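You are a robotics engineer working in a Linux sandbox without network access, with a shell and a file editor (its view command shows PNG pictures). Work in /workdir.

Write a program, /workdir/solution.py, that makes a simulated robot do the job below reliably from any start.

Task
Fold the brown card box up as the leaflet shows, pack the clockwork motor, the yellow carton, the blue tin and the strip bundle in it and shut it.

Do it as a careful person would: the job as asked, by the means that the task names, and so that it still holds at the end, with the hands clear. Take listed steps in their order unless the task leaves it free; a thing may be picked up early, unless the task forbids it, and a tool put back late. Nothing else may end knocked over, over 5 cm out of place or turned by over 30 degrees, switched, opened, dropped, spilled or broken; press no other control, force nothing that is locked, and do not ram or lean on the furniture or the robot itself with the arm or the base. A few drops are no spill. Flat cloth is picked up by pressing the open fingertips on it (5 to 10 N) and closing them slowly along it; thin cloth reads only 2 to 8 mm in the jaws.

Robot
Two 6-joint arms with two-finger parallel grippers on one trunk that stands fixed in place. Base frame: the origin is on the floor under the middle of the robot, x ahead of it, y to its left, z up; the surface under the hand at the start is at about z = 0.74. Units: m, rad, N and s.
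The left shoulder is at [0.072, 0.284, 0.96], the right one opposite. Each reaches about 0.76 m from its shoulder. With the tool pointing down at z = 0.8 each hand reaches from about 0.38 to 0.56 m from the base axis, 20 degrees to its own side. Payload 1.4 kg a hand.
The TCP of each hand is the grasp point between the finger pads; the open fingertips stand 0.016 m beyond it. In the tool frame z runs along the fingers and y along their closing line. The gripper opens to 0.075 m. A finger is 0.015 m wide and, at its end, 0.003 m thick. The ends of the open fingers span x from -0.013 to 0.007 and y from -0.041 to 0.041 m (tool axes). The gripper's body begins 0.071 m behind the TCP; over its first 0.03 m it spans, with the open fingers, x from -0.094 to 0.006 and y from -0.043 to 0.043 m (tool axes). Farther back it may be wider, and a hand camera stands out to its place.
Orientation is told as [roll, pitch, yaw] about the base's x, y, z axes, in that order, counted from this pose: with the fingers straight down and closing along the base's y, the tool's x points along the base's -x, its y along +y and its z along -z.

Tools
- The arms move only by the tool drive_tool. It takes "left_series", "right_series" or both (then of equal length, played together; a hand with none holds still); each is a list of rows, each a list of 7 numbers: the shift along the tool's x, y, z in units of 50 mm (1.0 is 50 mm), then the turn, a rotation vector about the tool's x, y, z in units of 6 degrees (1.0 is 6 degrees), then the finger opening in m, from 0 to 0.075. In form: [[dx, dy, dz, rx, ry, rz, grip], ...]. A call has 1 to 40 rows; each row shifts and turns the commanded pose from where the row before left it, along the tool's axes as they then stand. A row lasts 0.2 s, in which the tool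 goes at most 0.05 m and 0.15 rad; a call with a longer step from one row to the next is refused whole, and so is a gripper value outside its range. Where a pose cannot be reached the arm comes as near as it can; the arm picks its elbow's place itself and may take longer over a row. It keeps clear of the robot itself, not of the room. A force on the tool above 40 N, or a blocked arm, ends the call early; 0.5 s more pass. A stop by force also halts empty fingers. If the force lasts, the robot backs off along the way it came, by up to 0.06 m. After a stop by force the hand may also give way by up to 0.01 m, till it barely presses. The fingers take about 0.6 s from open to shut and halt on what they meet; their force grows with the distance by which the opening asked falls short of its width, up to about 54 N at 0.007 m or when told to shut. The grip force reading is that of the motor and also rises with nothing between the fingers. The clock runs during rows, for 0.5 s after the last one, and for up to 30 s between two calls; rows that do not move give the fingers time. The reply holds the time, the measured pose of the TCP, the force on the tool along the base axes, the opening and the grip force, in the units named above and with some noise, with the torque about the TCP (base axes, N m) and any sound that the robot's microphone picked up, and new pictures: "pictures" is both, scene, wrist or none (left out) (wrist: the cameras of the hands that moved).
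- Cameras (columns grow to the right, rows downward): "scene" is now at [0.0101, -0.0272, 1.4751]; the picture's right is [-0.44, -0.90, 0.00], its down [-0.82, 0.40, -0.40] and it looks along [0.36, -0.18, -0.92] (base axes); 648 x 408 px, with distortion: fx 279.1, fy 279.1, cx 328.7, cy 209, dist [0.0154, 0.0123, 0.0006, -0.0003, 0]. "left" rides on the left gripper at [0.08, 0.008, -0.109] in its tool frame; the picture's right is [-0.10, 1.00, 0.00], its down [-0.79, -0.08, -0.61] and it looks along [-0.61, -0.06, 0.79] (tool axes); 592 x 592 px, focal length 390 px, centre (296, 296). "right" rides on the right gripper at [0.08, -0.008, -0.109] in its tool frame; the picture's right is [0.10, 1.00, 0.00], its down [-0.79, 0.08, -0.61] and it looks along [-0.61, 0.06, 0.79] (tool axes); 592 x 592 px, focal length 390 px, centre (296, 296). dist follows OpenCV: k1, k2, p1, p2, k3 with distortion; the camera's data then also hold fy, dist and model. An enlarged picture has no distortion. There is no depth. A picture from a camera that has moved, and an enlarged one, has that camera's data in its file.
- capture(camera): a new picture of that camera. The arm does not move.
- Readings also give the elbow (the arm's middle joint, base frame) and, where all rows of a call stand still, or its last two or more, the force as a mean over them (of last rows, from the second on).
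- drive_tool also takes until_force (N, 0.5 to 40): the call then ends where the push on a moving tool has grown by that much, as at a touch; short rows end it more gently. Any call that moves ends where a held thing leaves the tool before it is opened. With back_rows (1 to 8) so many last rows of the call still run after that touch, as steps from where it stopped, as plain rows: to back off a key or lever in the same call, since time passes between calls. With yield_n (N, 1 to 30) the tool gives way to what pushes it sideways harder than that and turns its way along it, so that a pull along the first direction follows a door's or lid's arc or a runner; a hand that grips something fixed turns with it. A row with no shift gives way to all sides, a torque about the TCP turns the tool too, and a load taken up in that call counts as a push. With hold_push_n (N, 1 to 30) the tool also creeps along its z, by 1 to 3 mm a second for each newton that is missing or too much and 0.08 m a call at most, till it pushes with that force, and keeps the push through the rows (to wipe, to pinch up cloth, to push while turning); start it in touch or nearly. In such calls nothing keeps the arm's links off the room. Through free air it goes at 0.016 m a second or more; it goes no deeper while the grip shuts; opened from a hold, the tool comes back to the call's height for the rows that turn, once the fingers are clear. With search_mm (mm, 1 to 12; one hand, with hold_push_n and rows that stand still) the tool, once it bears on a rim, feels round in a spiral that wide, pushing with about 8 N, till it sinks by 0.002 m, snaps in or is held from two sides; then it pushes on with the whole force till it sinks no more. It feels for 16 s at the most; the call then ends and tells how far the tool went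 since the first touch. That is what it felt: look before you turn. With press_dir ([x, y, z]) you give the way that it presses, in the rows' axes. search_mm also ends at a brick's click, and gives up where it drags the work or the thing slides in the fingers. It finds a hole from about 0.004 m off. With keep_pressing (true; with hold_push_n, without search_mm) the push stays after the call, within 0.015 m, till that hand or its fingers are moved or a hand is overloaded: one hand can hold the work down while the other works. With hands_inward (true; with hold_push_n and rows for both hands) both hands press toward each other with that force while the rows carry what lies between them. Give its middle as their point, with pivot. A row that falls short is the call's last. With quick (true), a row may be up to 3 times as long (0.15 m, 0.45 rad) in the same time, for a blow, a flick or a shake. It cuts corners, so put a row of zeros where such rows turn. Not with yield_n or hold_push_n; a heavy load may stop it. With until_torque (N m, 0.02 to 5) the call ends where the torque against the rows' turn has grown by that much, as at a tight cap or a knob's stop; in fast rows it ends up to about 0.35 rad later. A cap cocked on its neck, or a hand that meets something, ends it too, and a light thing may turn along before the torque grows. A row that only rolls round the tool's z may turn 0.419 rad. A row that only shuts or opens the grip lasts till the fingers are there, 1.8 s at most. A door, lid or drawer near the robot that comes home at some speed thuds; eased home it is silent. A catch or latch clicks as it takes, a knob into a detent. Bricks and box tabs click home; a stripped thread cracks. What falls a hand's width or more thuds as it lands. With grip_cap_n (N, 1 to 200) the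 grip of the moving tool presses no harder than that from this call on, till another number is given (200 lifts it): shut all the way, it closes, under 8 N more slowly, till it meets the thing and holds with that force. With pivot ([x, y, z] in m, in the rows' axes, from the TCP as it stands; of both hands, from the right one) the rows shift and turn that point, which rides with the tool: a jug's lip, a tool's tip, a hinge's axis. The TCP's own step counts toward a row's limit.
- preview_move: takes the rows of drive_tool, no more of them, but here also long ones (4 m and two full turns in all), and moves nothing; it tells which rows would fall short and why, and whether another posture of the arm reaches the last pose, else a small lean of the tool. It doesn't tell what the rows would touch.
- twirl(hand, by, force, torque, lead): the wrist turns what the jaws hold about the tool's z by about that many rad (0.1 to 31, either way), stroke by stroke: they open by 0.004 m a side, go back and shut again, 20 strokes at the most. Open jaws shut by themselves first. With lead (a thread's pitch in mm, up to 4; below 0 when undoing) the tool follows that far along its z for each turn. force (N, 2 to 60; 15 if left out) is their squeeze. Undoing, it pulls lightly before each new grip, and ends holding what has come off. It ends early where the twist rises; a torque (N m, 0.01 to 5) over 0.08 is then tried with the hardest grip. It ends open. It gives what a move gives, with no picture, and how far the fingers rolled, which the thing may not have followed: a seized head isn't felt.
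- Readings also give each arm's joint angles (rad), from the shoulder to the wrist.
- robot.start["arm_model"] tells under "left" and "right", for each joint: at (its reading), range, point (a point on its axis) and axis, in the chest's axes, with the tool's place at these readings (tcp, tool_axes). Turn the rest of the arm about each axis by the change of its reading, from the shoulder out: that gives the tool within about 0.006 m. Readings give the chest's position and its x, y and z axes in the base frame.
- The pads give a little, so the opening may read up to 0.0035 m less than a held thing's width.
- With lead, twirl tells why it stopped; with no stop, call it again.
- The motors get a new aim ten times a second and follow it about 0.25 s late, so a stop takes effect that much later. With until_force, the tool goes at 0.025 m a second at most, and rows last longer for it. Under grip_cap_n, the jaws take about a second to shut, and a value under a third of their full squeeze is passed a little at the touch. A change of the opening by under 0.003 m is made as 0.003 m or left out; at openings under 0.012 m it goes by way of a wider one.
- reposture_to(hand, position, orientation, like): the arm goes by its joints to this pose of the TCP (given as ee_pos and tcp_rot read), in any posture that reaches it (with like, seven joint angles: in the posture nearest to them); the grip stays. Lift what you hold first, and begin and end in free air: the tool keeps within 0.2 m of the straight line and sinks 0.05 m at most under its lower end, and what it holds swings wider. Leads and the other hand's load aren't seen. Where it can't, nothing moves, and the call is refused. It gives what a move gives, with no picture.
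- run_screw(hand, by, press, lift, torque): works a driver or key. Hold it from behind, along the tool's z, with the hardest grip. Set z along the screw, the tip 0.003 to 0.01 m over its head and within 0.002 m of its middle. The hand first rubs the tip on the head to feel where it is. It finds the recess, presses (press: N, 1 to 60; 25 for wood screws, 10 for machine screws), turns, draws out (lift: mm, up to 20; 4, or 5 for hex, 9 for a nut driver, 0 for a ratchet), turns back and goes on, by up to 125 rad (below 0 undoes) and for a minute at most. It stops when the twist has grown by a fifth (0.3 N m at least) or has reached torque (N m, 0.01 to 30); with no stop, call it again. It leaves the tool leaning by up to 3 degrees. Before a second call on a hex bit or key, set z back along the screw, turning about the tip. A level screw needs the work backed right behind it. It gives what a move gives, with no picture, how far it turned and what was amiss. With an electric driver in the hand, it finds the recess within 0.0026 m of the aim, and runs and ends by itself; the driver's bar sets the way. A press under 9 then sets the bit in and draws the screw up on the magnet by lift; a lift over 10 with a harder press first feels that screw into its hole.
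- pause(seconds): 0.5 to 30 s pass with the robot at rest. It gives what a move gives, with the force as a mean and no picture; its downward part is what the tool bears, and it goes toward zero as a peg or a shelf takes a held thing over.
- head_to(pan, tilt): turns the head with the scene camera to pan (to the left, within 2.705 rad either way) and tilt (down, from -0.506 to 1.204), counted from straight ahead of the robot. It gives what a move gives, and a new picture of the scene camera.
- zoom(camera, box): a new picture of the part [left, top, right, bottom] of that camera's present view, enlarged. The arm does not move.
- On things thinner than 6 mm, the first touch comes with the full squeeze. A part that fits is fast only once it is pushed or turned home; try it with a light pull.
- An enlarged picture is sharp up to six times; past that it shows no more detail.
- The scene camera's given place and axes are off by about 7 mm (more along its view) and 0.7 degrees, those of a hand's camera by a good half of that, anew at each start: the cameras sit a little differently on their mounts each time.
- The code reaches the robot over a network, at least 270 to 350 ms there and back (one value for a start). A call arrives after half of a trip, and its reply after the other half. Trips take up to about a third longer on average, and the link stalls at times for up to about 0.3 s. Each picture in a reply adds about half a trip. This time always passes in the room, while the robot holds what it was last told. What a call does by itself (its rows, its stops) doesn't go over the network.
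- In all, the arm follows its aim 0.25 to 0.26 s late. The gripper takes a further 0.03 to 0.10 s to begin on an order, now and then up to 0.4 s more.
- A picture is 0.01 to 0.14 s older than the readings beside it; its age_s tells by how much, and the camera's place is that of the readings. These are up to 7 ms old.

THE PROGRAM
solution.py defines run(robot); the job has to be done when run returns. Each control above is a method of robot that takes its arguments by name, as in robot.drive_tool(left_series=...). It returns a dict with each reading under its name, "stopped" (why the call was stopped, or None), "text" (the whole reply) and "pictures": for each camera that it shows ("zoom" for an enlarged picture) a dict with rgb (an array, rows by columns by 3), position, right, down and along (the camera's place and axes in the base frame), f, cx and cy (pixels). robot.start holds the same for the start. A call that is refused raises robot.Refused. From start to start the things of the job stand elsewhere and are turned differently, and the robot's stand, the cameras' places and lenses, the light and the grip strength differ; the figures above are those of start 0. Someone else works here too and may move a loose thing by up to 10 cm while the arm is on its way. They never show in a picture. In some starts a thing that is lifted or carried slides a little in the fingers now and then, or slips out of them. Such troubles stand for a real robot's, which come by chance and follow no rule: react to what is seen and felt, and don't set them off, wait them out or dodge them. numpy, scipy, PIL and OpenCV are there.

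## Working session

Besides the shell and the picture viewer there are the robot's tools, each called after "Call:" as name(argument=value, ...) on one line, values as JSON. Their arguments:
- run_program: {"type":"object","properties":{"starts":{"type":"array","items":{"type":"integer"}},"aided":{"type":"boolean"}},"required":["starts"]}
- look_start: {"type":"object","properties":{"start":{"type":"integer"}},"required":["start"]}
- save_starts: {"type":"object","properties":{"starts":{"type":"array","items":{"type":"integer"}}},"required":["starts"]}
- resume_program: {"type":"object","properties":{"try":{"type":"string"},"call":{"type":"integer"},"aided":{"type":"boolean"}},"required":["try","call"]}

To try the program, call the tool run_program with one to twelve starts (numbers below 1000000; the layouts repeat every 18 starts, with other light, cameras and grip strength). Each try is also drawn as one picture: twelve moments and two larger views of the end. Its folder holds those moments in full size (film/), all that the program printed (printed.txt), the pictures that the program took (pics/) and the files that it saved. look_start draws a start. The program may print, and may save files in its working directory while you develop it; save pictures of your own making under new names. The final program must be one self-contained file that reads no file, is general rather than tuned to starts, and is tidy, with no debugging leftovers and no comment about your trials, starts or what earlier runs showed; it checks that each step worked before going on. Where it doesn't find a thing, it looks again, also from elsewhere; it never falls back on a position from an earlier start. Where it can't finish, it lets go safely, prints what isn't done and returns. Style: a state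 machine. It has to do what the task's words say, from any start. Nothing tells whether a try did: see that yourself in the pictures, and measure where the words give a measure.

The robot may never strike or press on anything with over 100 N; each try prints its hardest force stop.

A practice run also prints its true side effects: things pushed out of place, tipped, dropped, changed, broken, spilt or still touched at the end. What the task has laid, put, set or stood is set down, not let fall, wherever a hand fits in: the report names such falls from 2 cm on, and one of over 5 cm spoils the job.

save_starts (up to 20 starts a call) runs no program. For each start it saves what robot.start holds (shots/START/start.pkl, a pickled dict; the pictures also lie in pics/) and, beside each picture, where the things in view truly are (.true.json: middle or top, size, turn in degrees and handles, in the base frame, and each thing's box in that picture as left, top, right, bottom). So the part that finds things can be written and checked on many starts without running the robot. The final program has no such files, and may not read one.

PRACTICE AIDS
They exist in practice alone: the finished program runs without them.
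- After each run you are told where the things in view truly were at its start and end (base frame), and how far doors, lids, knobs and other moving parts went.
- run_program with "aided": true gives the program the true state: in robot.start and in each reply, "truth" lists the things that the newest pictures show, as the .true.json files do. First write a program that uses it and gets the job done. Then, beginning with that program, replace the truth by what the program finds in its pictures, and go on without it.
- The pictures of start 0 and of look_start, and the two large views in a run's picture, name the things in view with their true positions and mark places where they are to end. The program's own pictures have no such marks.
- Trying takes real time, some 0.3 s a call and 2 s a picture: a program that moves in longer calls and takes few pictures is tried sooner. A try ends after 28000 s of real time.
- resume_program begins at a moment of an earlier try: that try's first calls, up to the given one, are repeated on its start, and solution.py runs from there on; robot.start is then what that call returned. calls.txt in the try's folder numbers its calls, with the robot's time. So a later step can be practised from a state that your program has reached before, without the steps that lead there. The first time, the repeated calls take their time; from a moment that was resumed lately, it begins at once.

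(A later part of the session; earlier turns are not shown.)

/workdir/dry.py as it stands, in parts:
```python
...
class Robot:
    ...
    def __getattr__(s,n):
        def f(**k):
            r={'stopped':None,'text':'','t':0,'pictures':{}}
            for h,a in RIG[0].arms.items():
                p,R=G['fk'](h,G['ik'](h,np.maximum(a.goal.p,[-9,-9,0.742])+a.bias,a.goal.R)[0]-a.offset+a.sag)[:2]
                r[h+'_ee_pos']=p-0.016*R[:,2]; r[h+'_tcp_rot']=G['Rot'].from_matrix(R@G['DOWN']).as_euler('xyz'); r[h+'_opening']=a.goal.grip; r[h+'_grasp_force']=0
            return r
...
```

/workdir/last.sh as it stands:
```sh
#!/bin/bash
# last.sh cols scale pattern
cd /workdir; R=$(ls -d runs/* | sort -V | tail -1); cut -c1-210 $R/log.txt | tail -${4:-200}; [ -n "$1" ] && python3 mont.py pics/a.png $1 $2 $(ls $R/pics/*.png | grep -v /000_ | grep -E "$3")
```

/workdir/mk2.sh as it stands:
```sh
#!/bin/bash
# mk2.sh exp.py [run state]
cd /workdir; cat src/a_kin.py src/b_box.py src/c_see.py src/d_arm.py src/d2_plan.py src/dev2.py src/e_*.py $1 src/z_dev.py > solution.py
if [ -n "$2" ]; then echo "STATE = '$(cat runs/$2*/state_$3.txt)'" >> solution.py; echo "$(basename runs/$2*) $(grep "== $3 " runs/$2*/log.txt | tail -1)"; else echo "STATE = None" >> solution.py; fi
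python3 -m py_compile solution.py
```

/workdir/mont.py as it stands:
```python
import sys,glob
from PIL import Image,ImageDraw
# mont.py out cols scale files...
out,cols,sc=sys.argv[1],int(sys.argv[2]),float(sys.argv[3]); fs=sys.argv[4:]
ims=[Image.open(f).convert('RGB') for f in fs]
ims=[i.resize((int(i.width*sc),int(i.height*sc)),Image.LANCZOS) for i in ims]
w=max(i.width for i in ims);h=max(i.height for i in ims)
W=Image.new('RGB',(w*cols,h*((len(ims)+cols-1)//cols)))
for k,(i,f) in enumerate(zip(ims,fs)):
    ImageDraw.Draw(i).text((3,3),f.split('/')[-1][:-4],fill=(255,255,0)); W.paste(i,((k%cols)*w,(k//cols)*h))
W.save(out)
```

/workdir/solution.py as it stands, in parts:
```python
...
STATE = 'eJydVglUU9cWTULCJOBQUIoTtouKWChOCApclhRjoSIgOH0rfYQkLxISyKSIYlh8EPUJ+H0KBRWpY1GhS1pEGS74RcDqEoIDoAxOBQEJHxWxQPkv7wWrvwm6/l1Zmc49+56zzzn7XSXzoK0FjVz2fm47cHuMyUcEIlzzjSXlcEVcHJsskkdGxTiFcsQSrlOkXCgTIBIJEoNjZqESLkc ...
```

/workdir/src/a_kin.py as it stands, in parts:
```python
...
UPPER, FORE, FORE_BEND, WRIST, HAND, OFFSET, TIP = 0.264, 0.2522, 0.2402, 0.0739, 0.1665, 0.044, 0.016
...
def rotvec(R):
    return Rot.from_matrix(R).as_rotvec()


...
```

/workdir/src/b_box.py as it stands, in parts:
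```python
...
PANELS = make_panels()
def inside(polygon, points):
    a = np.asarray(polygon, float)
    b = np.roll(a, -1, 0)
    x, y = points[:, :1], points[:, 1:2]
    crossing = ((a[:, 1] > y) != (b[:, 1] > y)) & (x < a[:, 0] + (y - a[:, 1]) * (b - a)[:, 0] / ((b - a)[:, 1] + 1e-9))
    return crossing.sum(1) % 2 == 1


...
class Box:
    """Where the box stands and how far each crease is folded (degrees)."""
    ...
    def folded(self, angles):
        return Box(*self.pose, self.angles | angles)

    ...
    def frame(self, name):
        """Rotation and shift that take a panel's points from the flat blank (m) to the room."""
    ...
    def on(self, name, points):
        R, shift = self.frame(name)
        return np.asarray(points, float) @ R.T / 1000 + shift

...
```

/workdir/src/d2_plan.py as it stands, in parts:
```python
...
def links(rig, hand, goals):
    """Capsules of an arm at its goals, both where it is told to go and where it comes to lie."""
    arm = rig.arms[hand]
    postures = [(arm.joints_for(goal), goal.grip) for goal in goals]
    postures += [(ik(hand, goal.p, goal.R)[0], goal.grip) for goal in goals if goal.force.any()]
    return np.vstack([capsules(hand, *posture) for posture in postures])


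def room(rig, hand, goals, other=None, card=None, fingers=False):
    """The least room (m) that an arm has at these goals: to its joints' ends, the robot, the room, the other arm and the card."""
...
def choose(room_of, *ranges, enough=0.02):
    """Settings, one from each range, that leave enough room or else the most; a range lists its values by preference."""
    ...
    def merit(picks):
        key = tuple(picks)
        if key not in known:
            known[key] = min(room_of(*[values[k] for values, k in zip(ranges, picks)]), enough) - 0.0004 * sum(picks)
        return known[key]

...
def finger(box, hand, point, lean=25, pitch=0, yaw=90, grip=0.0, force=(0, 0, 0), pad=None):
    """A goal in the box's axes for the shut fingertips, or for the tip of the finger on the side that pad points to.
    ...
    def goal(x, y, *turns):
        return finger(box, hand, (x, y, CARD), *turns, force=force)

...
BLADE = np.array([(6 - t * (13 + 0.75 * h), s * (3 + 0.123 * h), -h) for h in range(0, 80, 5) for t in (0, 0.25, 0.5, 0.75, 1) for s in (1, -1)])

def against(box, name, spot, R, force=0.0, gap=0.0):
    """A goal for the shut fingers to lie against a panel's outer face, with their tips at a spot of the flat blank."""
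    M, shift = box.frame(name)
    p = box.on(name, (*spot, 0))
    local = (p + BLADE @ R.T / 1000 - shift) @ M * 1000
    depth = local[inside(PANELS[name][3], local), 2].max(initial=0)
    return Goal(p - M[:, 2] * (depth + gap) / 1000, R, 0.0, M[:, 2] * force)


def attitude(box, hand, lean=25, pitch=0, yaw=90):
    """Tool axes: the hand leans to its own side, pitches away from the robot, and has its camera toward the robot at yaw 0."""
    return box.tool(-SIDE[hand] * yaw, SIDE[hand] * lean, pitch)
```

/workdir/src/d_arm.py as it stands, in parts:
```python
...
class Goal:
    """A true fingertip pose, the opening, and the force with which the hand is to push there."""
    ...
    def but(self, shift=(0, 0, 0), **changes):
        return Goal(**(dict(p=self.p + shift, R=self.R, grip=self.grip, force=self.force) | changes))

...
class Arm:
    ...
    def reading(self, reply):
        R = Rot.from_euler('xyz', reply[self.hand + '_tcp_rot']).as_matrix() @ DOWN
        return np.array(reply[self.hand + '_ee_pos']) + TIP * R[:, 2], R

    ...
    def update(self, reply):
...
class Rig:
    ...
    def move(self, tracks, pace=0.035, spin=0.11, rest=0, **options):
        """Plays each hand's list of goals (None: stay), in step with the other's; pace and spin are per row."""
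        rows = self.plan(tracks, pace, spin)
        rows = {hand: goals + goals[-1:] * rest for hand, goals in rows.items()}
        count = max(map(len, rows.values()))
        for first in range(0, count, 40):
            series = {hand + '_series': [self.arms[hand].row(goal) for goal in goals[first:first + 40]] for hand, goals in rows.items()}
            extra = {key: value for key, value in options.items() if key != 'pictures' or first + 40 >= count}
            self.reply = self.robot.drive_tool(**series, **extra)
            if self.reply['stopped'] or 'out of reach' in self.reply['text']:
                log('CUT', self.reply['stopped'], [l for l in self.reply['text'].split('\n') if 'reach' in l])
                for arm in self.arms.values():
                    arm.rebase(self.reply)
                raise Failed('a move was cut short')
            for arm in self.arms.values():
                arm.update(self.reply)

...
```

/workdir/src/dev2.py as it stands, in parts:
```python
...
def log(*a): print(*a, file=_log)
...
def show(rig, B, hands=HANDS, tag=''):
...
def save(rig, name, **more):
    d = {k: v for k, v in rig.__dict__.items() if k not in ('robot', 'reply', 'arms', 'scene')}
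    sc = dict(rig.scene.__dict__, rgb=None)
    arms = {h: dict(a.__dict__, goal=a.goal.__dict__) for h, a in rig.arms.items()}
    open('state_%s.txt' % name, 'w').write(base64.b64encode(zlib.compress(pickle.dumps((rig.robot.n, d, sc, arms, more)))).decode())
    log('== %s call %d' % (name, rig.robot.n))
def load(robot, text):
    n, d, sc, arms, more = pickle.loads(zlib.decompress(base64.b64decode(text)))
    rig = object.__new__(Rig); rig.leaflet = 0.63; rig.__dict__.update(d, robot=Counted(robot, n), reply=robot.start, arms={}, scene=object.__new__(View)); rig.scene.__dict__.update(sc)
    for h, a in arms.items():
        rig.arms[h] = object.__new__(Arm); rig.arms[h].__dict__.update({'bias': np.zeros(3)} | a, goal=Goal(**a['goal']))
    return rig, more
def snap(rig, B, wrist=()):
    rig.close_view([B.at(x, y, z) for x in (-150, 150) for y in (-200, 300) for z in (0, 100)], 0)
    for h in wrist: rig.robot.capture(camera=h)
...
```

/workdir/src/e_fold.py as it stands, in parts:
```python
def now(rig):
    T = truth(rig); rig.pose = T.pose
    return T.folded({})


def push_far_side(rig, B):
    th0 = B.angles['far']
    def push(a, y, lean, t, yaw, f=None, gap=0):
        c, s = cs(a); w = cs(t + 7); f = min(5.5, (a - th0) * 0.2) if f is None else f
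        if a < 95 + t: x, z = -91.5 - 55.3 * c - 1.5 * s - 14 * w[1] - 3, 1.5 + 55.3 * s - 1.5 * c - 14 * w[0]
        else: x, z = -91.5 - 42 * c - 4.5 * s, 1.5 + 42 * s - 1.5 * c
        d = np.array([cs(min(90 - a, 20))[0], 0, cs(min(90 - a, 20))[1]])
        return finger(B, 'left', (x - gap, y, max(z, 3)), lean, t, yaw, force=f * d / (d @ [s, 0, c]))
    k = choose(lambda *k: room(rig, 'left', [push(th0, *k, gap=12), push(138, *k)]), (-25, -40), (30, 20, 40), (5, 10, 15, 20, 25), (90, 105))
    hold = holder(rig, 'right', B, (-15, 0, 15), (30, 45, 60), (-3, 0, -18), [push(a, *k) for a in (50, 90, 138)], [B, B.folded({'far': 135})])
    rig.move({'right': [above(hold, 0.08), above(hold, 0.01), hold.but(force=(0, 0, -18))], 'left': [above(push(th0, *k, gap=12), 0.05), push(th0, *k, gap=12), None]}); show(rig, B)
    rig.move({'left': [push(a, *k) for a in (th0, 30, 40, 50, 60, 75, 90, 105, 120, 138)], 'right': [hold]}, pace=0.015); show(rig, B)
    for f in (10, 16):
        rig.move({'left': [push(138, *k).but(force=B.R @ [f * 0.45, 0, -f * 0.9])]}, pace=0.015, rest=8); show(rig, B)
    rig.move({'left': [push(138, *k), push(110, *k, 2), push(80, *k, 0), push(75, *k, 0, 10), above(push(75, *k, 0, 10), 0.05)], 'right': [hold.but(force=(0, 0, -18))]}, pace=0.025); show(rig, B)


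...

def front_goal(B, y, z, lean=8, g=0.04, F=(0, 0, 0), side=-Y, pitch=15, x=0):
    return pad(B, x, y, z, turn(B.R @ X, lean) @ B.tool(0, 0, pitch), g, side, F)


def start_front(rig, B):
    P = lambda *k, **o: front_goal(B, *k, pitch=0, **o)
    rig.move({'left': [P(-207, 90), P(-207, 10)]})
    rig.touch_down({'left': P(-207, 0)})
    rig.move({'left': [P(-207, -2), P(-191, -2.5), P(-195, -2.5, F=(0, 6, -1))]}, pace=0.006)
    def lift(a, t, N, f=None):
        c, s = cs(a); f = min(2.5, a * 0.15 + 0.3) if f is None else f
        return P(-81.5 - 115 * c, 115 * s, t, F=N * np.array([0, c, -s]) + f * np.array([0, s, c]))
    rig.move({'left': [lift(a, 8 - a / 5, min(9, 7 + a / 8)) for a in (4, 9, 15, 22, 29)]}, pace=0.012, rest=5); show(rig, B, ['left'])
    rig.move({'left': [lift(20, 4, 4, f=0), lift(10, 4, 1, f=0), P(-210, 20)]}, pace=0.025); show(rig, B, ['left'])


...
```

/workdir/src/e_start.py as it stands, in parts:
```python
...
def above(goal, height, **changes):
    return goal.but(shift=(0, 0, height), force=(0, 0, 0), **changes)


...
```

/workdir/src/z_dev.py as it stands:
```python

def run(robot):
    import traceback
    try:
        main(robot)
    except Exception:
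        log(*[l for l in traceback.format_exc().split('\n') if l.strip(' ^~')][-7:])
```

View /workdir/pics/a.png

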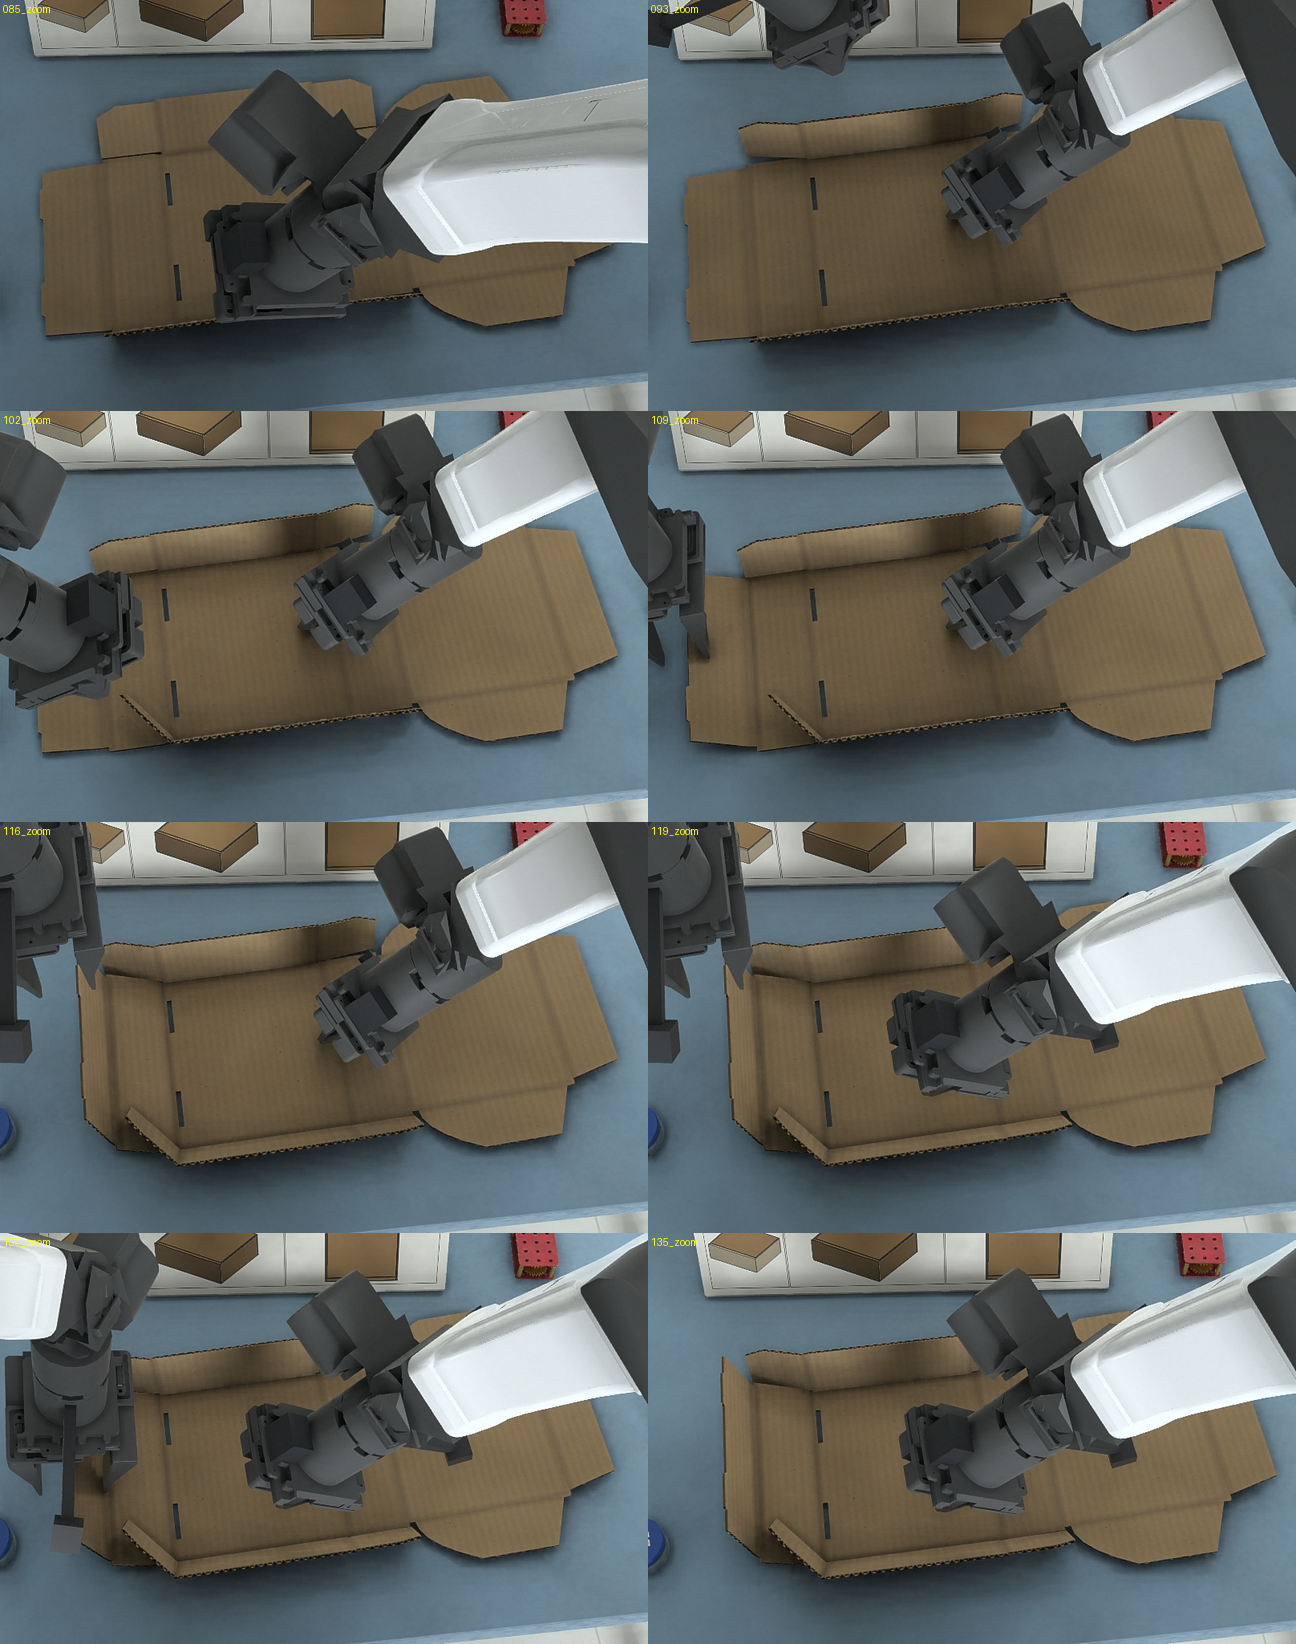

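```bash
cd /workdir
python3 - <<'E'
s=open('/workdir/src/e_fold.py').read()
a=s.index("    for f in (10, 16):"); b=s.index("def front_goal")
s=s[:a]+'''    crease_side(rig, B, 'far', k, hold)
    B = now(rig)
    push = lambda a, y, *k, **o: against(B.folded({'near': a}), 'near', (134, y), attitude(B, 'left', *k), **o)
    other = links(rig, 'right', [hold])
    k = choose(lambda *k: room(rig, 'left', [push(60, *k, gap=10), push(150, *k, force=15)], other), (-25, -40), (30, 20, 40), (15, 25, 5), (90, 105))
    rig.move({'left': [above(push(60, *k, gap=10), 0.07), push(60, *k, gap=10)], 'right': [hold.but(force=(0, 0, -16))]})
    rig.move({'left': [push(a, *k, force=(a - 60) / 20) for a in (70, 90, 110, 130)]}, pace=0.015); show(rig, B)
    crease_side(rig, B, 'near', k, hold)


def crease_side(rig, B, name, k, hold):
    s = 1 if name == 'near' else -1
    push = lambda a, **o: against(B.folded({name: a}), name, (s * 134, k[0]), attitude(B, 'left', *k[1:]), **o)
    rig.move({'left': [push(135, force=4), push(142, force=10), push(152, force=15)]}, pace=0.012, rest=20); show(rig, B)
    log('   lag', [(np.linalg.norm(a.command[0] - a.reading(rig.reply)[0]) * 1000).round() for a in rig.arms.values()])
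    rig.move({'left': [push(135, force=3), push(110), push(80, gap=10), above(push(80, gap=10), 0.05)], 'right': [hold.but(force=(0, 0, -16))]}, pace=0.025); show(rig, B)


def fold_ears(rig, B, end=115):
    for side, s in (('near', 1), ('far', -1)):
        name = side + ' front ear'; e0 = B.angles[name]
        def push(a, lean, pitch, yaw, f=None, gap=0):
            return against(B.folded({name: a}), name, (s * 118, -123), attitude(B, 'left', lean, pitch, yaw), np.clip((a - e0) * 0.08, 0, 1.5) if f is None else f, gap)
        other = links(rig, 'right', [rig.arms['right'].goal])
        k = choose(lambda *k: room(rig, 'left', [push(e0, *k, gap=14), push(90, *k), push(end, *k)], other), (30, 20, 40), (0, 10, -10, 20), (90, 105, 75))
        rig.move({'left': [above(push(e0, *k, gap=14), 0.06), push(e0, *k, gap=14)]})
        rig.move({'left': [push(a, *k) for a in np.linspace(e0, end, 8)]}, pace=0.015, rest=10); show(rig, B, ['left'])
        rig.move({'left': [push(80, *k, 0), push(60, *k, 0, 6), above(push(60, *k, 0, 6), 0.06)]}, pace=0.025); show(rig, B, ['left'])


'''+s[b:]
s=s.replace("for a in (4, 9, 15, 22, 29)]}, pace=0.012, rest=5)","for a in (4, 9, 15, 22, 26)]}, pace=0.012, rest=3)")
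open('/workdir/src/e_fold.py','w').write(s)
E
cat > e2.py <<'E'
def main(robot):
    rig, more = load(robot, STATE); snap(rig, Box(*rig.pose))
    for step in (push_far_side, fold_ears, start_front, raise_front, roll_front):
        step(rig, now(rig)); snap(rig, now(rig)); save(rig, step.__name__)
    B = now(rig); a = rig.arms['left']
    G = finger(B, 'left', (-30, -190, 0), 30)
    rig.move({'left': [above(G, 0.1), above(G, 0.01)]})
    for f in (20, 24, 28, 32):
        rig.move({'left': [G.but(force=(0, 0, -f))]}, pace=0.02)
        p, R = a.reading(rig.reply); lag = (np.linalg.norm(a.command[0] - TIP * a.command[1][:, 2] - p + TIP * R[:, 2]) * 1000).round(), np.linalg.norm(rotvec(R.T @ a.command[1])).round(3)
        rig.move({'left': [above(G, 0.02)]}, pace=0.02); show(rig, B, ['left'], str(lag))
E
./mk2.sh e2.py 035 near; python3 dry.py
```

```text
035_start5 == near call 57
   choose [-25, 30, 5, 90] 20 9 ->    choose [-15, 45, 45, 0, 130] 16 57
   choose [-15, 45, 45, 0, 130] 16 57 -> 0 l[-156 -23 8]e[3 -2 -6]F[-0 -0 1] r[-1
   choose [-25, 30, 15, 90] 20 7 -> 0 l[70 -25 37]e[2 -0 -1]F[-3 -0 -2] r[-1
   choose [30, 0, 90] 20 8 -> 0 l[63 -68 41]e[1 -2 -2]F[1 1 0]
   choose [30, 0, 75] -5 33 -> 0 l[-97 -65 48]e[-1 -0 -3]F[0 1 0]
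   !! low left 8 9 0.006 -> 0 l[-97 -65 48]e[-1 -0 -3]F[0 1 0]
   !! low left 0 15 0.019 -> 0 l[-97 -65 48]e[-1 -0 -3]F[0 1 0]
dry done 48
```

Call:
resume_program(try="035_start5", call=57, aided=true)

```text
start 5: the program ran to its end; ended at 256 s after 51 calls; force stops 0; side effects: spares box is still touched; spares box inner is still touched; picture: runs/044_start5/film.png
truly, at the start (base frame, m): brown card box middle [0.406, -0.016, 0.741], turned -170.0 degrees; brown card box inside top [0.406, -0.018, 0.743], turned -170.0 degrees; yellow carton middle [0.293, 0.322, 0.751], turned 83.0 degrees; blue tin middle [0.36, 0.245, 0.751], turned 101.0 degrees; strip bundle middle [0.418, -0.434, 0.748], turned 124.0 degrees; brown card box right back ear middle [0.307, -0.143, 0.741], turned to 0.0 degrees (shut 90.0, open 0.0); brown card box right front ear middle [0.27, 0.069, 0.741], turned to -0.0 degrees (shut 90.0, open 0.0); brown card box right lid wing middle [0.336, -0.248, 0.741], turned to 0.0 degrees (shut 90.0, open 0.0); brown card box right side middle [0.288, -0.037, 0.741], turned to 0.0 degrees (shut 90.0, open 0.0); brown card box back wall middle [0.425, -0.124, 0.741], turned to -0.0 degrees (shut 90.0, open 0.0); brown card box wall top middle [0.382, 0.122, 0.741], turned to -0.0 degrees (shut 90.0, open 0.0); brown card box inner wall middle [0.377, 0.152, 0.741], turned to -0.0 degrees (shut 90.0, open 0.0); brown card box front wall middle [0.387, 0.091, 0.741], turned to -0.0 degrees (shut 90.0, open 0.0); brown card box lid middle [0.442, -0.226, 0.741], turned to 0.0 degrees (shut 90.0, open 0.0); brown card box lid flap middle [0.459, -0.324, 0.741], turned to 0.0 degrees (shut 90.0, open 0.0); brown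 card box left back ear middle [0.542, -0.102, 0.741], turned to 0.0 degrees (shut 90.0, open 0.0)
truly, at the end (base frame, m): brown card box middle [0.421, -0.014, 0.741], turned -178.0 degrees; clockwork motor middle [0.646, -0.328, 0.751], turned 173.0 degrees; brown card box inside top [0.421, -0.016, 0.743], turned -178.0 degrees; yellow carton middle [0.293, 0.322, 0.751], turned 83.0 degrees; blue tin middle [0.36, 0.245, 0.751], turned 101.0 degrees; strip bundle middle [0.418, -0.434, 0.748], turned 124.0 degrees; brown card box inner wall middle [0.415, 0.148, 0.763], turned to 27.8 degrees (shut 90.0, open 0.0); brown card box back wall middle [0.425, -0.123, 0.743], turned to 4.0 degrees (shut 90.0, open 0.0); brown card box wall top middle [0.416, 0.126, 0.743], turned to 18.1 degrees (shut 90.0, open 0.0); brown card box front wall middle [0.417, 0.095, 0.742], turned to 0.1 degrees (shut 90.0, open 0.0); brown card box left back ear middle [0.526, -0.117, 0.769], turned to -15.0 degrees (shut 90.0, open 0.0); brown card box left side middle [0.514, -0.011, 0.769], turned to 86.7 degrees (shut 90.0, open 0.0); brown card box left front ear middle [0.51, 0.097, 0.769], turned to 0.2 degrees (shut 90.0, open 0.0); brown card box right side middle [0.329, -0.018, 0.769], turned to 87.5 degrees (shut 90.0, open 0.0); brown card box right back ear middle [0.321, -0.123, 0.768], turned to -23.1 degrees (shut 90.0, open 0.0); brown card box right front ear middle [0.325, 0.09, 0.769], turned to 0.2 degrees (shut 90.0, open 0.0)
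truly, parts that move: brown card box right back ear turns from 90 (shut) to 0 (open) degrees: 0 at the start, -49.1 to 0 on the way, -23.1 at the end; brown card box right front ear turns from 90 (shut) to 0 (open) degrees: -0 at the start, -49.1 to 23.6 on the way, 0.2 at the end; brown card box right lid wing turns from 90 (shut) to 0 (open) degrees: 0 at the start, 0 to 0 on the way, -0 at the end; brown card box right side turns from 90 (shut) to 0 (open) degrees: 0 at the start, 0 to 152.5 on the way, 87.5 at the end; brown card box back wall turns from 90 (shut) to 0 (open) degrees: -0 at the start, -0 to 21.5 on the way, 4 at the end; brown card box wall top turns from 90 (shut) to 0 (open) degrees: -0 at the start, -0.1 to 32.3 on the way, 18.1 at the end; brown card box inner wall turns from 90 (shut) to 0 (open) degrees: -0 at the start, -0 to 61.7 on the way, 27.8 at the end; brown card box front wall turns from 90 (shut) to 0 (open) degrees: -0 at the start, -7.4 to 1.8 on the way, 0.1 at the end
```

```bash
cd /workdir && ./last.sh
```

```text
   choose [-40, 30, 5, 90] 20 16
   choose [-15, 45, 45, 0, 130] 16 57
131 l[-160 -38 14]e[-1 -2 0]F[0 0 -0] r[-8 48 7]e[4 5 2]F[-1 -2 -22] | 0 0 0 FS26 NS67 BW3
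136 l[-66 -38 31]e[-3 -2 -2]F[4 0 -3] r[-8 47 7]e[3 5 1]F[-4 -1 -22] | -0 -0 0 FS136 NS67 FFE-3 FBE-3 BW2
143 l[-63 -38 26]e[-6 2 -0]F[9 -1 -12] r[-9 47 7]e[3 5 2]F[-4 -1 -22] | -0 -0 0 FS148 NS67 FFE-34 FBE-33 BW2
   lag [np.float64(134.0), np.float64(90.0)]
146 l[-118 -41 82]e[1 -1 -7]F[0 -0 2] r[-7 45 7]e[4 3 2]F[-1 -1 -19] | -0 -0 0 FS87 NS67 FFE-15 FBE-15 BW2
   choose [-25, 30, 15, 90] 20 7
152 l[73 -27 35]e[5 -2 -3]F[-3 0 -2] r[-7 46 7]e[4 3 2]F[-1 -1 -19] | -0 0 -0 FS87 NS126 FFE-15 FBE-15 NBE-3 BW2
158 l[60 -26 24]e[4 -1 -2]F[-7 -1 -13] r[-8 46 7]e[4 3 2]F[-1 -1 -19] | -1 0 -0 FS87 NS152 FFE-15 NFE-49 FBE-15 NBE-49 BW2
   lag [np.float64(48.0), np.float64(98.0)]
161 l[114 -26 89]e[-0 -1 -1]F[0 -0 1] r[-8 45 7]e[4 3 2]F[-1 -1 -19] | -1 -0 -0 FS87 NS87 FFE-15 NFE-23 FBE-15 NBE-23 BW2
== push_far_side call 67
   choose [30, 0, 90] 20 8
169 l[80 -109 26]e[32 -40 -4]F[-3 9 -9] | -0 0 0/2 FS87 NS110 FFE-15 NFE24 FW-7 WT5 FBE-15 NBE-23 BW3
171 l[64 -114 88]e[1 2 -1]F[-0 -1 1] | -0 0 0 FS87 NS88 FFE-15 NFE3 FBE-15 NBE-23 BW3
   choose [30, 0, 90] 20 8
179 l[-81 -88 39]e[-33 -19 9]F[3 5 -1] | -0 0 0/1 FS106 NS88 FFE20 NFE3 FW-4 WT2 FBE-15 NBE-23 BW3 LID-2
181 l[-63 -119 84]e[0 -3 -6]F[0 0 2] | -1 -0 1 FS87 NS88 NFE3 FBE-15 NBE-23 BW3 LID-2
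== fold_ears call 74
   touch left -0.6 1.5 [ 0.1 -0.7 -4. ]
193 l[-3 -149 50]e[2 16 -1]F[-0 7 -1]o40.5 | 0 0 0 FS87 NS83 NFE3 WT31 IW26 FBE-15 NBE-23 BW3 LID-2
195 l[-4 -192 20]e[1 -2 -3]F[-0 0 1]o39.9 | 0 0 0 FS87 NS83 NFE3 WT13 IW10 FBE-15 NBE-23 BW3 LID-2
== start_front call 80
202 l[-6 -162 26]e[-1 -1 1]F[-0 1 -1]o2.1 | -0 -0 -0 FS87 NS82 NFE3 FW2 WT23 IW20 FBE-15 NBE-23 BW3 LID-2
206 l[-6 -110 115]e[-1 -38 27]F[0 6 -6]o2.7 | -2 5 -0/21 FS120 NS111 NFE-2 WT32 IW62 FBE-31 NBE-38 BW22 LID-2
209 l[-4 -110 132]e[1 -1 -3]F[0 -0 1]o40.5 r[-9 47 8]e[1 4 2]F[-1 -1 -19] | -2 1 -0 FS87 NS88 WT18 IW30 FBE-15 NBE-23 BW4
== raise_front call 85
214 l[-4 -144 81]e[1 5 0]F[0 -0 1]o60.0 | 0 0 0 FS87 NS88 WT18 IW30 FBE-15 NBE-23 BW4
216 l[-5 -103 93]e[-1 12 4]F[0 -0 0]o60.0 | 0 0 0 FS87 NS88 WT18 IW30 FBE-15 NBE-23 BW4
217 l[-4 -77 83]e[1 11 1]F[0 0 0]o60.0 | -0 -0 0 FS87 NS88 WT18 IW30 FBE-15 NBE-23 BW4
219 l[3 -81 59]e[7 -7 -10]F[-0 0 -0]o60.0 | -0 -0 0 FS87 NS88 WT18 IW30 FBE-15 NBE-23 BW4
220 l[7 -87 40]e[11 -15 -14]F[-0 0 -0]o60.0 | -0 -0 0 FS87 NS88 WT18 IW30 FBE-15 NBE-23 BW4
222 l[10 -97 25]e[15 -24 -18]F[0 0 -0]o60.0 | -0 -0 0 FS87 NS88 WT18 IW30 FBE-15 NBE-23 BW4
224 l[13 -106 12]e[18 -31 -20]F[-0 -0 0]o54.0 | -0 -0 0 FS87 NS88 WT18 IW30 FBE-15 NBE-23 BW4
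== over call 94
226 l[5 -86 10]e[10 -8 -15]F[0 0 2]o40.5 | -0 -0 0 FS87 NS88 WT18 IW30 FBE-15 NBE-23 BW4
228 l[5 -86 11]e[9 -8 -14]F[0 0 2]o20.4 | -0 -0 0 FS87 NS88 WT18 IW30 FBE-15 NBE-23 BW4
230 l[4 -86 12]e[9 -8 -14]F[0 0 1] | -0 -0 0 FS87 NS88 WT18 IW30 FBE-15 NBE-23 BW4
232 l[-6 -175 124]e[-1 0 -2]F[0 -0 1]o30.0 r[-7 46 7]e[1 3 2]F[-1 -1 -19] | -0 -0 0 FS87 NS88 WT18 IW30 FBE-15 NBE-23 BW4
== roll_front call 99
242 (np.float64(71.0), np.float64(0.18)) l[-26 -190 18]e[4 -4 -5]F[-0 0 1] | -0 0 0 FS87 NS88 WT17 IW26 FBE-15 NBE-23 BW4
246 (np.float64(77.0), np.float64(0.198)) l[-25 -188 18]e[5 -3 -5]F[-0 0 1] | -0 0 0 FS87 NS88 WT17 IW27 FBE-15 NBE-23 BW4
250 (np.float64(92.0), np.float64(0.238)) l[-25 -189 16]e[5 -3 -6]F[-0 0 2] | -0 0 0 FS87 NS88 WT18 IW28 FBE-15 NBE-23 BW4
255 (np.float64(107.0), np.float64(0.29)) l[-27 -189 18]e[3 -3 -5]F[-0 0 1] | -0 0 0 FS87 NS88 WT18 IW28 FBE-15 NBE-23 BW4
```

```bash
cd /workdir
python3 - <<'E'
s=open('/workdir/src/e_fold.py').read()
s=s.replace("name, (s * 118, -123), attitude","name, (s * 102, -127), attitude")
s=s.replace("other), (30, 20, 40), (0, 10, -10, 20), (90, 105, 75))\n        rig.move({'left': [above(push(e0","other), (45, 50, 40), (0, 10, -10, 20), (0, 15, 30))\n        rig.move({'left': [above(push(e0")
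s=s.replace("""        rig.move({'left': [push(a, *k) for a in np.linspace(e0, end, 8)]}, pace=0.015, rest=10); show(rig, B, ['left'])""","""        rig.move({'left': [push(a, *k) for a in np.linspace(e0, 40, 4)]}, pace=0.015); show(rig, B, ['left'])
        rig.move({'left': [push(a, *k) for a in np.linspace(60, end, 4)]}, pace=0.015, rest=10); show(rig, B, ['left'])""")
s=s.replace("above(push(e0, *k, gap=14), 0.06)","above(push(e0, *k, gap=14), 0.08)").replace("above(push(60, *k, 0, 6), 0.06)","above(push(60, *k, 0, 6), 0.08)")
s=s.replace("    log('   lag', [(np.linalg.norm(a.command[0] - a.reading(rig.reply)[0]) * 1000).round() for a in rig.arms.values()])\n","")
open('/workdir/src/e_fold.py','w').write(s)
s=open('/workdir/src/d_arm.py').read()
s=s.replace("""            for arm in self.arms.values():
                arm.update(self.reply)

    def touch_down""","""            for arm in self.arms.values():
                arm.update(self.reply)
                if np.linalg.norm(arm.force + self.reply[arm.hand + '_ft_force']) > 14: log('ODD', arm.hand, arm.force, self.reply['text'])

    def touch_down""")
open('/workdir/src/d_arm.py','w').write(s)
s=open('/workdir/dry.py').read()
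s=s.replace("r[h+'_grasp_force']=0","r[h+'_grasp_force']=0; r[h+'_ft_force']=-a.goal.force")
open('/workdir/dry.py','w').write(s)
E
cat > e2.py <<'E'
def main(robot):
    rig, more = load(robot, STATE); snap(rig, Box(*rig.pose))
    for step in (fold_ears, start_front, raise_front, roll_front):
        step(rig, now(rig)); snap(rig, now(rig)); save(rig, step.__name__)
E
./mk2.sh e2.py 044 push_far_side; python3 dry.py
```

```text
044_start5 == push_far_side call 67
   choose [45, 0, 0] -14 30 -> 0 l[70 -122 12]e[2 -1 -1]F[-1 1 0]
   !! body left 18 20 -0.014 -> 0 l[70 -122 12]e[2 -1 -1]F[-1 1 0]
   !! body left 0 9 -0.014 -> 0 l[70 -122 12]e[2 -1 -1]F[-1 1 0]
   choose [45, 20, 0] 19 12 -> 0 l[-69 -121 15]e[-2 -0 1]F[1 1 -0]
dry done 33
```

Call:
resume_program(try="044_start5", call=67, aided=true)

```text
start 5: the program ran to its end; ended at 167 s after 2 calls; force stops 0; side effects: spares box is still touched; picture: runs/045_start5/film.png
truly, at the start (base frame, m): brown card box middle [0.406, -0.016, 0.741], turned -170.0 degrees; brown card box inside top [0.406, -0.018, 0.743], turned -170.0 degrees; yellow carton middle [0.293, 0.322, 0.751], turned 83.0 degrees; blue tin middle [0.36, 0.245, 0.751], turned 101.0 degrees; strip bundle middle [0.418, -0.434, 0.748], turned 124.0 degrees; brown card box right back ear middle [0.307, -0.143, 0.741], turned to 0.0 degrees (shut 90.0, open 0.0); brown card box right front ear middle [0.27, 0.069, 0.741], turned to -0.0 degrees (shut 90.0, open 0.0); brown card box right lid wing middle [0.336, -0.248, 0.741], turned to 0.0 degrees (shut 90.0, open 0.0); brown card box right side middle [0.288, -0.037, 0.741], turned to 0.0 degrees (shut 90.0, open 0.0); brown card box back wall middle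 [0.425, -0.124, 0.741], turned to -0.0 degrees (shut 90.0, open 0.0); brown card box wall top middle [0.382, 0.122, 0.741], turned to -0.0 degrees (shut 90.0, open 0.0); brown card box inner wall middle [0.377, 0.152, 0.741], turned to -0.0 degrees (shut 90.0, open 0.0); brown card box front wall middle [0.387, 0.091, 0.741], turned to -0.0 degrees (shut 90.0, open 0.0); brown card box lid middle [0.442, -0.226, 0.741], turned to 0.0 degrees (shut 90.0, open 0.0); brown card box lid flap middle [0.459, -0.324, 0.741], turned to 0.0 degrees (shut 90.0, open 0.0); brown card box left back ear middle [0.542, -0.102, 0.741], turned to 0.0 degrees (shut 90.0, open 0.0)
truly, at the end (base frame, m): brown card box middle [0.418, -0.014, 0.741], turned -178.0 degrees; clockwork motor middle [0.646, -0.328, 0.751], turned 173.0 degrees; brown card box inside top [0.418, -0.016, 0.743], turned -178.0 degrees; yellow carton middle [0.293, 0.322, 0.751], turned 83.0 degrees; blue tin middle [0.36, 0.245, 0.751], turned 101.0 degrees; strip bundle middle [0.418, -0.434, 0.748], turned 124.0 degrees; brown card box back wall middle [0.422, -0.123, 0.743], turned to 2.2 degrees (shut 90.0, open 0.0); brown card box right front ear middle [0.31, 0.087, 0.768], turned to -22.9 degrees (shut 90.0, open 0.0); brown card box left back ear middle [0.523, -0.117, 0.769], turned to -15.2 degrees (shut 90.0, open 0.0); brown card box left side middle [0.511, -0.01, 0.769], turned to 86.7 degrees (shut 90.0, open 0.0); brown card box right side middle [0.325, -0.017, 0.769], turned to 87.4 degrees (shut 90.0, open 0.0); brown card box right back ear middle [0.318, -0.123, 0.768], turned to -22.9 degrees (shut 90.0, open 0.0); brown card box lid middle [0.426, -0.227, 0.745], turned to -1.2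 degrees (shut 90.0, open 0.0); brown card box front wall middle [0.414, 0.095, 0.742], turned to 0.0 degrees (shut 90.0, open 0.0); brown card box wall top middle [0.412, 0.126, 0.742], turned to -0.1 degrees (shut 90.0, open 0.0); brown card box inner wall middle [0.411, 0.157, 0.742], turned to -0.0 degrees (shut 90.0, open 0.0)
truly, parts that move: brown card box right back ear turns from 90 (shut) to 0 (open) degrees: 0 at the start, -49.1 to 0 on the way, -22.9 at the end; brown card box right front ear turns from 90 (shut) to 0 (open) degrees: -0 at the start, -49.1 to -0 on the way, -22.9 at the end; brown card box right lid wing turns from 90 (shut) to 0 (open) degrees: 0 at the start, 0 to 0 on the way, -0 at the end; brown card box right side turns from 90 (shut) to 0 (open) degrees: 0 at the start, 0 to 152.5 on the way, 87.4 at the end; brown card box back wall turns from 90 (shut) to 0 (open) degrees: -0 at the start, -0 to 2.8 on the way, 2.2 at the end; brown card box wall top turns from 90 (shut) to 0 (open) degrees: -0 at the start, -0.1 to -0 on the way, -0.1 at the end; brown card box inner wall turns from 90 (shut) to 0 (open) degrees: -0 at the start, -0 to -0 on the way, -0 at the end; brown card box front wall turns from 90 (shut) to 0 (open) degrees: -0 at the start, -0 to 0.5 on the way, 0 at the end
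```

```bash
cd /workdir && ./last.sh "" "" "" 60
```

```text
   choose [45, 0, 0] -14 30
   !! body left 18 20 -0.014
CUT None ["left hand out of reach, approached as far as the arm can: row 19 (row 19: the arm would meet the robot's body; short by 0.006 m and 0.0 rad)"]
  File "solution.py", line 1013, in main     step(rig, now(rig)); snap(rig, now(rig)); save(rig, step.__name__)   File "solution.py", line 875, in fold_ears     rig.move({'left': [above(push(e0, *k, gap=14), 0.
```

```bash
cd /workdir && python3 - <<'E'
s=open('/workdir/src/d2_plan.py').read()
a=s.index("def against("); b=s.index("def attitude")
s=s[:a]+'''def first_touch(box, name, spot, R):
    """Where the shut fingers, with their tips at a spot of the flat blank, reach deepest into a panel's outer face (mm)."""
    M, shift = box.frame(name)
    local = np.vstack([(box.on(name, (*spot, 0)) + BLADE @ R.T / 1000 - shift) @ M * 1000, (*spot, 0)])
    local = local[inside(PANELS[name][3], local)]
    return local[local[:, 2].argmax()]


def against(box, name, spot, R, force=0.0, gap=0.0):
    """A goal for the shut fingers to lie against a panel's outer face."""
    inward = box.frame(name)[0][:, 2]
    return Goal(box.on(name, (*spot, -first_touch(box, name, spot, R)[2] - gap)), R, 0.0, inward * force)


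'''+s[b:]
open('/workdir/src/d2_plan.py','w').write(s)
s=open('/workdir/src/e_fold.py').read()
a=s.index("        k = choose(lambda *k: room(rig, 'left', [push(e0"); b=s.index("        rig.move({'left': [above(push(e0")
s=s[:a]+'''        def merit(*k):
            height = max(abs(first_touch(B.folded({name: a}), name, (s * 102, -127), attitude(B, 'left', *k))[0]) for a in (e0, 30, 60)) - 90
            return min(room(rig, 'left', [push(e0, *k, gap=14), push(90, *k), push(end, *k)], other), (42 - height) / 1000)
        k = choose(merit, (45, 35, 55), (10, 20, 0), (90, 120, 60, 30, 0))
'''+s[b:]
open('/workdir/src/e_fold.py','w').write(s)
E
./mk2.sh e2.py 044 push_far_side; python3 dry.py
```

```text
044_start5 == push_far_side call 67
   choose [45, 10, 90] 15 9 -> 0 l[68 -121 12]e[2 -1 -1]F[-1 1 0]
   choose [45, 10, 30] 16 13 -> 0 l[-67 -120 15]e[-2 -0 1]F[1 1 -0]
dry done 31
```

Call:
resume_program(try="044_start5", call=67, aided=true)

```text
start 5: the program ran to its end; ended at 237 s after 35 calls; force stops 0; side effects: spares box is still touched; picture: runs/046_start5/film.png
truly, at the start (base frame, m): brown card box middle [0.406, -0.016, 0.741], turned -170.0 degrees; brown card box inside top [0.406, -0.018, 0.743], turned -170.0 degrees; yellow carton middle [0.293, 0.322, 0.751], turned 83.0 degrees; blue tin middle [0.36, 0.245, 0.751], turned 101.0 degrees; strip bundle middle [0.418, -0.434, 0.748], turned 124.0 degrees; brown card box right back ear middle [0.307, -0.143, 0.741], turned to 0.0 degrees (shut 90.0, open 0.0); brown card box right front ear middle [0.27, 0.069, 0.741], turned to -0.0 degrees (shut 90.0, open 0.0); brown card box right lid wing middle [0.336, -0.248, 0.741], turned to 0.0 degrees (shut 90.0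, open 0.0); brown card box right side middle [0.288, -0.037, 0.741], turned to 0.0 degrees (shut 90.0, open 0.0); brown card box back wall middle [0.425, -0.124, 0.741], turned to -0.0 degrees (shut 90.0, open 0.0); brown card box wall top middle [0.382, 0.122, 0.741], turned to -0.0 degrees (shut 90.0, open 0.0); brown card box inner wall middle [0.377, 0.152, 0.741], turned to -0.0 degrees (shut 90.0, open 0.0); brown card box front wall middle [0.387, 0.091, 0.741], turned to -0.0 degrees (shut 90.0, open 0.0); brown card box lid middle [0.442, -0.226, 0.741], turned to 0.0 degrees (shut 90.0, open 0.0); brown card box lid flap middle [0.459, -0.324, 0.741], turned to 0.0 degrees (shut 90.0, open 0.0); brown card box left back ear middle [0.542, -0.102, 0.741], turned to 0.0 degrees (shut 90.0, open 0.0)
truly, at the end (base frame, m): brown card box middle [0.42, -0.018, 0.741], turned -178.0 degrees; clockwork motor middle [0.646, -0.328, 0.751], turned 173.0 degrees; brown card box inside top [0.42, -0.019, 0.743], turned -178.0 degrees; yellow carton middle [0.293, 0.322, 0.751], turned 83.0 degrees; blue tin middle [0.36, 0.245, 0.751], turned 101.0 degrees; strip bundle middle [0.418, -0.434, 0.748], turned 124.0 degrees; brown card box back wall middle [0.424, -0.127, 0.743], turned to 2.8 degrees (shut 90.0, open 0.0); brown card box left back ear middle [0.527, -0.12, 0.768], turned to -15.2 degrees (shut 90.0, open 0.0); brown card box left side middle [0.516, -0.014, 0.769], turned to 82.3 degrees (shut 90.0, open 0.0); brown card box right side middle [0.326, -0.021, 0.769], turned to 84.6 degrees (shut 90.0, open 0.0); brown card box right back ear middle [0.319, -0.127, 0.768], turned to -22.9 degrees (shut 90.0, open 0.0); brown card box inner wall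 middle [0.414, 0.153, 0.744], turned to 0.7 degrees (shut 90.0, open 0.0); brown card box wall top middle [0.415, 0.122, 0.742], turned to 3.6 degrees (shut 90.0, open 0.0); brown card box lid middle [0.428, -0.231, 0.746], turned to -1.6 degrees (shut 90.0, open 0.0); brown card box left front ear middle [0.486, 0.076, 0.772], turned to 63.0 degrees (shut 90.0, open 0.0); brown card box front wall middle [0.416, 0.092, 0.741], turned to -0.0 degrees (shut 90.0, open 0.0)
truly, parts that move: brown card box right back ear turns from 90 (shut) to 0 (open) degrees: 0 at the start, -22.9 to 0 on the way, -22.9 at the end; brown card box right front ear turns from 90 (shut) to 0 (open) degrees: -0 at the start, -22.9 to 114.5 on the way, 62.3 at the end; brown card box right lid wing turns from 90 (shut) to 0 (open) degrees: 0 at the start, 0 to 0 on the way, 0 at the end; brown card box right side turns from 90 (shut) to 0 (open) degrees: 0 at the start, 0 to 88.7 on the way, 84.6 at the end; brown card box back wall turns from 90 (shut) to 0 (open) degrees: -0 at the start, -0 to 2.8 on the way, 2.8 at the end; brown card box wall top turns from 90 (shut) to 0 (open) degrees: -0 at the start, -0.1 to 17 on the way, 3.6 at the end; brown card box inner wall turns from 90 (shut) to 0 (open) degrees: -0 at the start, -0.8 to 14.3 on the way, 0.7 at the end; brown card box front wall turns from 90 (shut) to 0 (open) degrees: -0 at the start, -0 to 11.7 on the way, -0 at the end
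```

```bash
cd /workdir && ./last.sh "" "" "" 60
```

```text
   choose [45, 10, 90] 15 9
167 l[62 -117 17]e[-3 3 3]F[-1 1 -1] | -0 -0 0 FS87 NS89 FFE-15 NFE44 FBE-15 NBE-23 BW2
171 l[48 -62 16]e[4 3 2]F[-0 1 -1] | -0 -0 0 FS87 NS85 FFE-15 NFE114 FBE-15 NBE-23 BW2
174 l[57 -115 90]e[0 -1 -3]F[0 -1 2] | -0 -0 0 FS87 NS85 FFE-15 NFE62 FBE-15 NBE-23 BW2
   choose [45, 10, 30] 16 13
180 l[-61 -117 10]e[4 2 -4]F[1 -0 1] | -0 -0 0 FS83 NS85 FFE41 NFE62 FBE-15 NBE-23 BW2
184 l[-49 -61 18]e[-3 3 3]F[-0 1 -0] | -0 -0 0 FS82 NS85 FFE116 NFE62 FBE-15 NBE-23 BW2
186 l[-53 -113 90]e[2 -1 -5]F[0 -0 1] | -0 -0 0 FS82 NS85 FFE63 NFE62 FBE-15 NBE-23 BW2
== fold_ears call 77
   touch left -0.5 1.6 [ 0.1 -0.6 -3.9]
198 l[-4 -158 52]e[1 7 1]F[-0 8 -2]o40.8 | -0 0 0 FS82 NS85 FFE63 NFE62 FW12 WT17 IW14 FBE-15 NBE-23 BW2
199 l[-4 -192 18]e[1 -2 -5]F[-0 0 2]o39.9 | -0 0 0 FS82 NS85 FFE63 NFE62 WT2 FBE-15 NBE-23 BW2
== start_front call 83
206 l[-6 -161 25]e[-1 -1 -0]F[-0 0 0] | -1 4 -0 FS82 NS85 FFE63 NFE62 WT4 FBE-15 NBE-23 BW3
210 l[-7 -58 88]e[-2 14 0]F[0 0 -0] | -2 4 -1 FS82 NS85 FFE63 NFE62 WT4 FBE-15 NBE-23 BW3
213 l[-3 -109 132]e[2 -1 -3]F[0 -0 1]o40.2 r[-8 50 7]e[2 6 2]F[-1 -2 -20] | -2 4 -1 FS82 NS85 FFE63 NFE62 WT4 FBE-15 NBE-23 BW3
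== raise_front call 88
217 l[-5 -142 84]e[-0 6 3]F[-0 0 -0]o60.0 | -0 -0 -0 FS82 NS85 FFE63 NFE62 WT4 FBE-15 NBE-23 BW3
219 l[-7 -102 94]e[-3 13 6]F[-0 0 -0]o60.0 | -0 -0 0 FS82 NS85 FFE63 NFE62 WT4 FBE-15 NBE-23 BW3
221 l[-4 -76 83]e[1 12 1]F[-0 -0 -0]o60.0 | -0 -0 0 FS82 NS85 FFE63 NFE62 WT4 FBE-15 NBE-23 BW3
223 l[1 -79 59]e[6 -5 -9]F[0 0 -0]o60.0 | -0 -0 0 FS82 NS85 FFE63 NFE62 WT4 FBE-15 NBE-23 BW3
224 l[6 -86 40]e[11 -14 -14]F[-0 0 -1]o60.0 | -0 -0 0 FS82 NS85 FFE63 NFE62 WT4 FBE-15 NBE-23 BW3
226 l[9 -97 26]e[14 -24 -17]F[-0 0 -1]o60.0 | -0 -0 0 FS82 NS85 FFE63 NFE62 WT4 FBE-15 NBE-23 BW3
228 l[13 -105 14]e[18 -29 -18]F[-0 -0 -1]o54.0 | -0 -1 0 FS82 NS85 FFE63 NFE62 WT4 FBE-15 NBE-23 BW3
== over call 97
230 l[3 -85 13]e[8 -7 -12]F[0 0 1]o39.6 | -0 -1 0 FS82 NS85 FFE63 NFE62 WT4 FBE-15 NBE-23 BW3
232 l[3 -84 13]e[7 -6 -12]F[0 0 1]o20.4 | -0 -1 0 FS82 NS85 FFE63 NFE62 WT4 FBE-15 NBE-23 BW3
233 l[2 -84 15]e[7 -6 -11]F[-0 0 0] | -0 -1 0 FS82 NS85 FFE63 NFE62 WT4 FBE-15 NBE-23 BW3
236 l[-5 -173 126]e[-0 1 -0]F[0 -0 0]o30.0 r[-7 45 7]e[1 6 2]F[-1 -2 -19] | -0 -1 0 FS82 NS85 FFE63 NFE62 WT4 FBE-15 NBE-23 BW3 LID-2
== roll_front call 102
```

```bash
cd /workdir
sed -i 's/for a in (4, 9, 15, 22, 26)\]}, pace=0.012, rest=3)/for a in (4, 9, 15, 22, 32)]}, pace=0.01, rest=2)/' src/e_fold.py && sed -i 's/(fold_ears, start_front/(start_front/' e2.py && ./mk2.sh e2.py 046 fold_ears; python3 dry.py
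```

```text
046_start5 == fold_ears call 77
dry done 22
```

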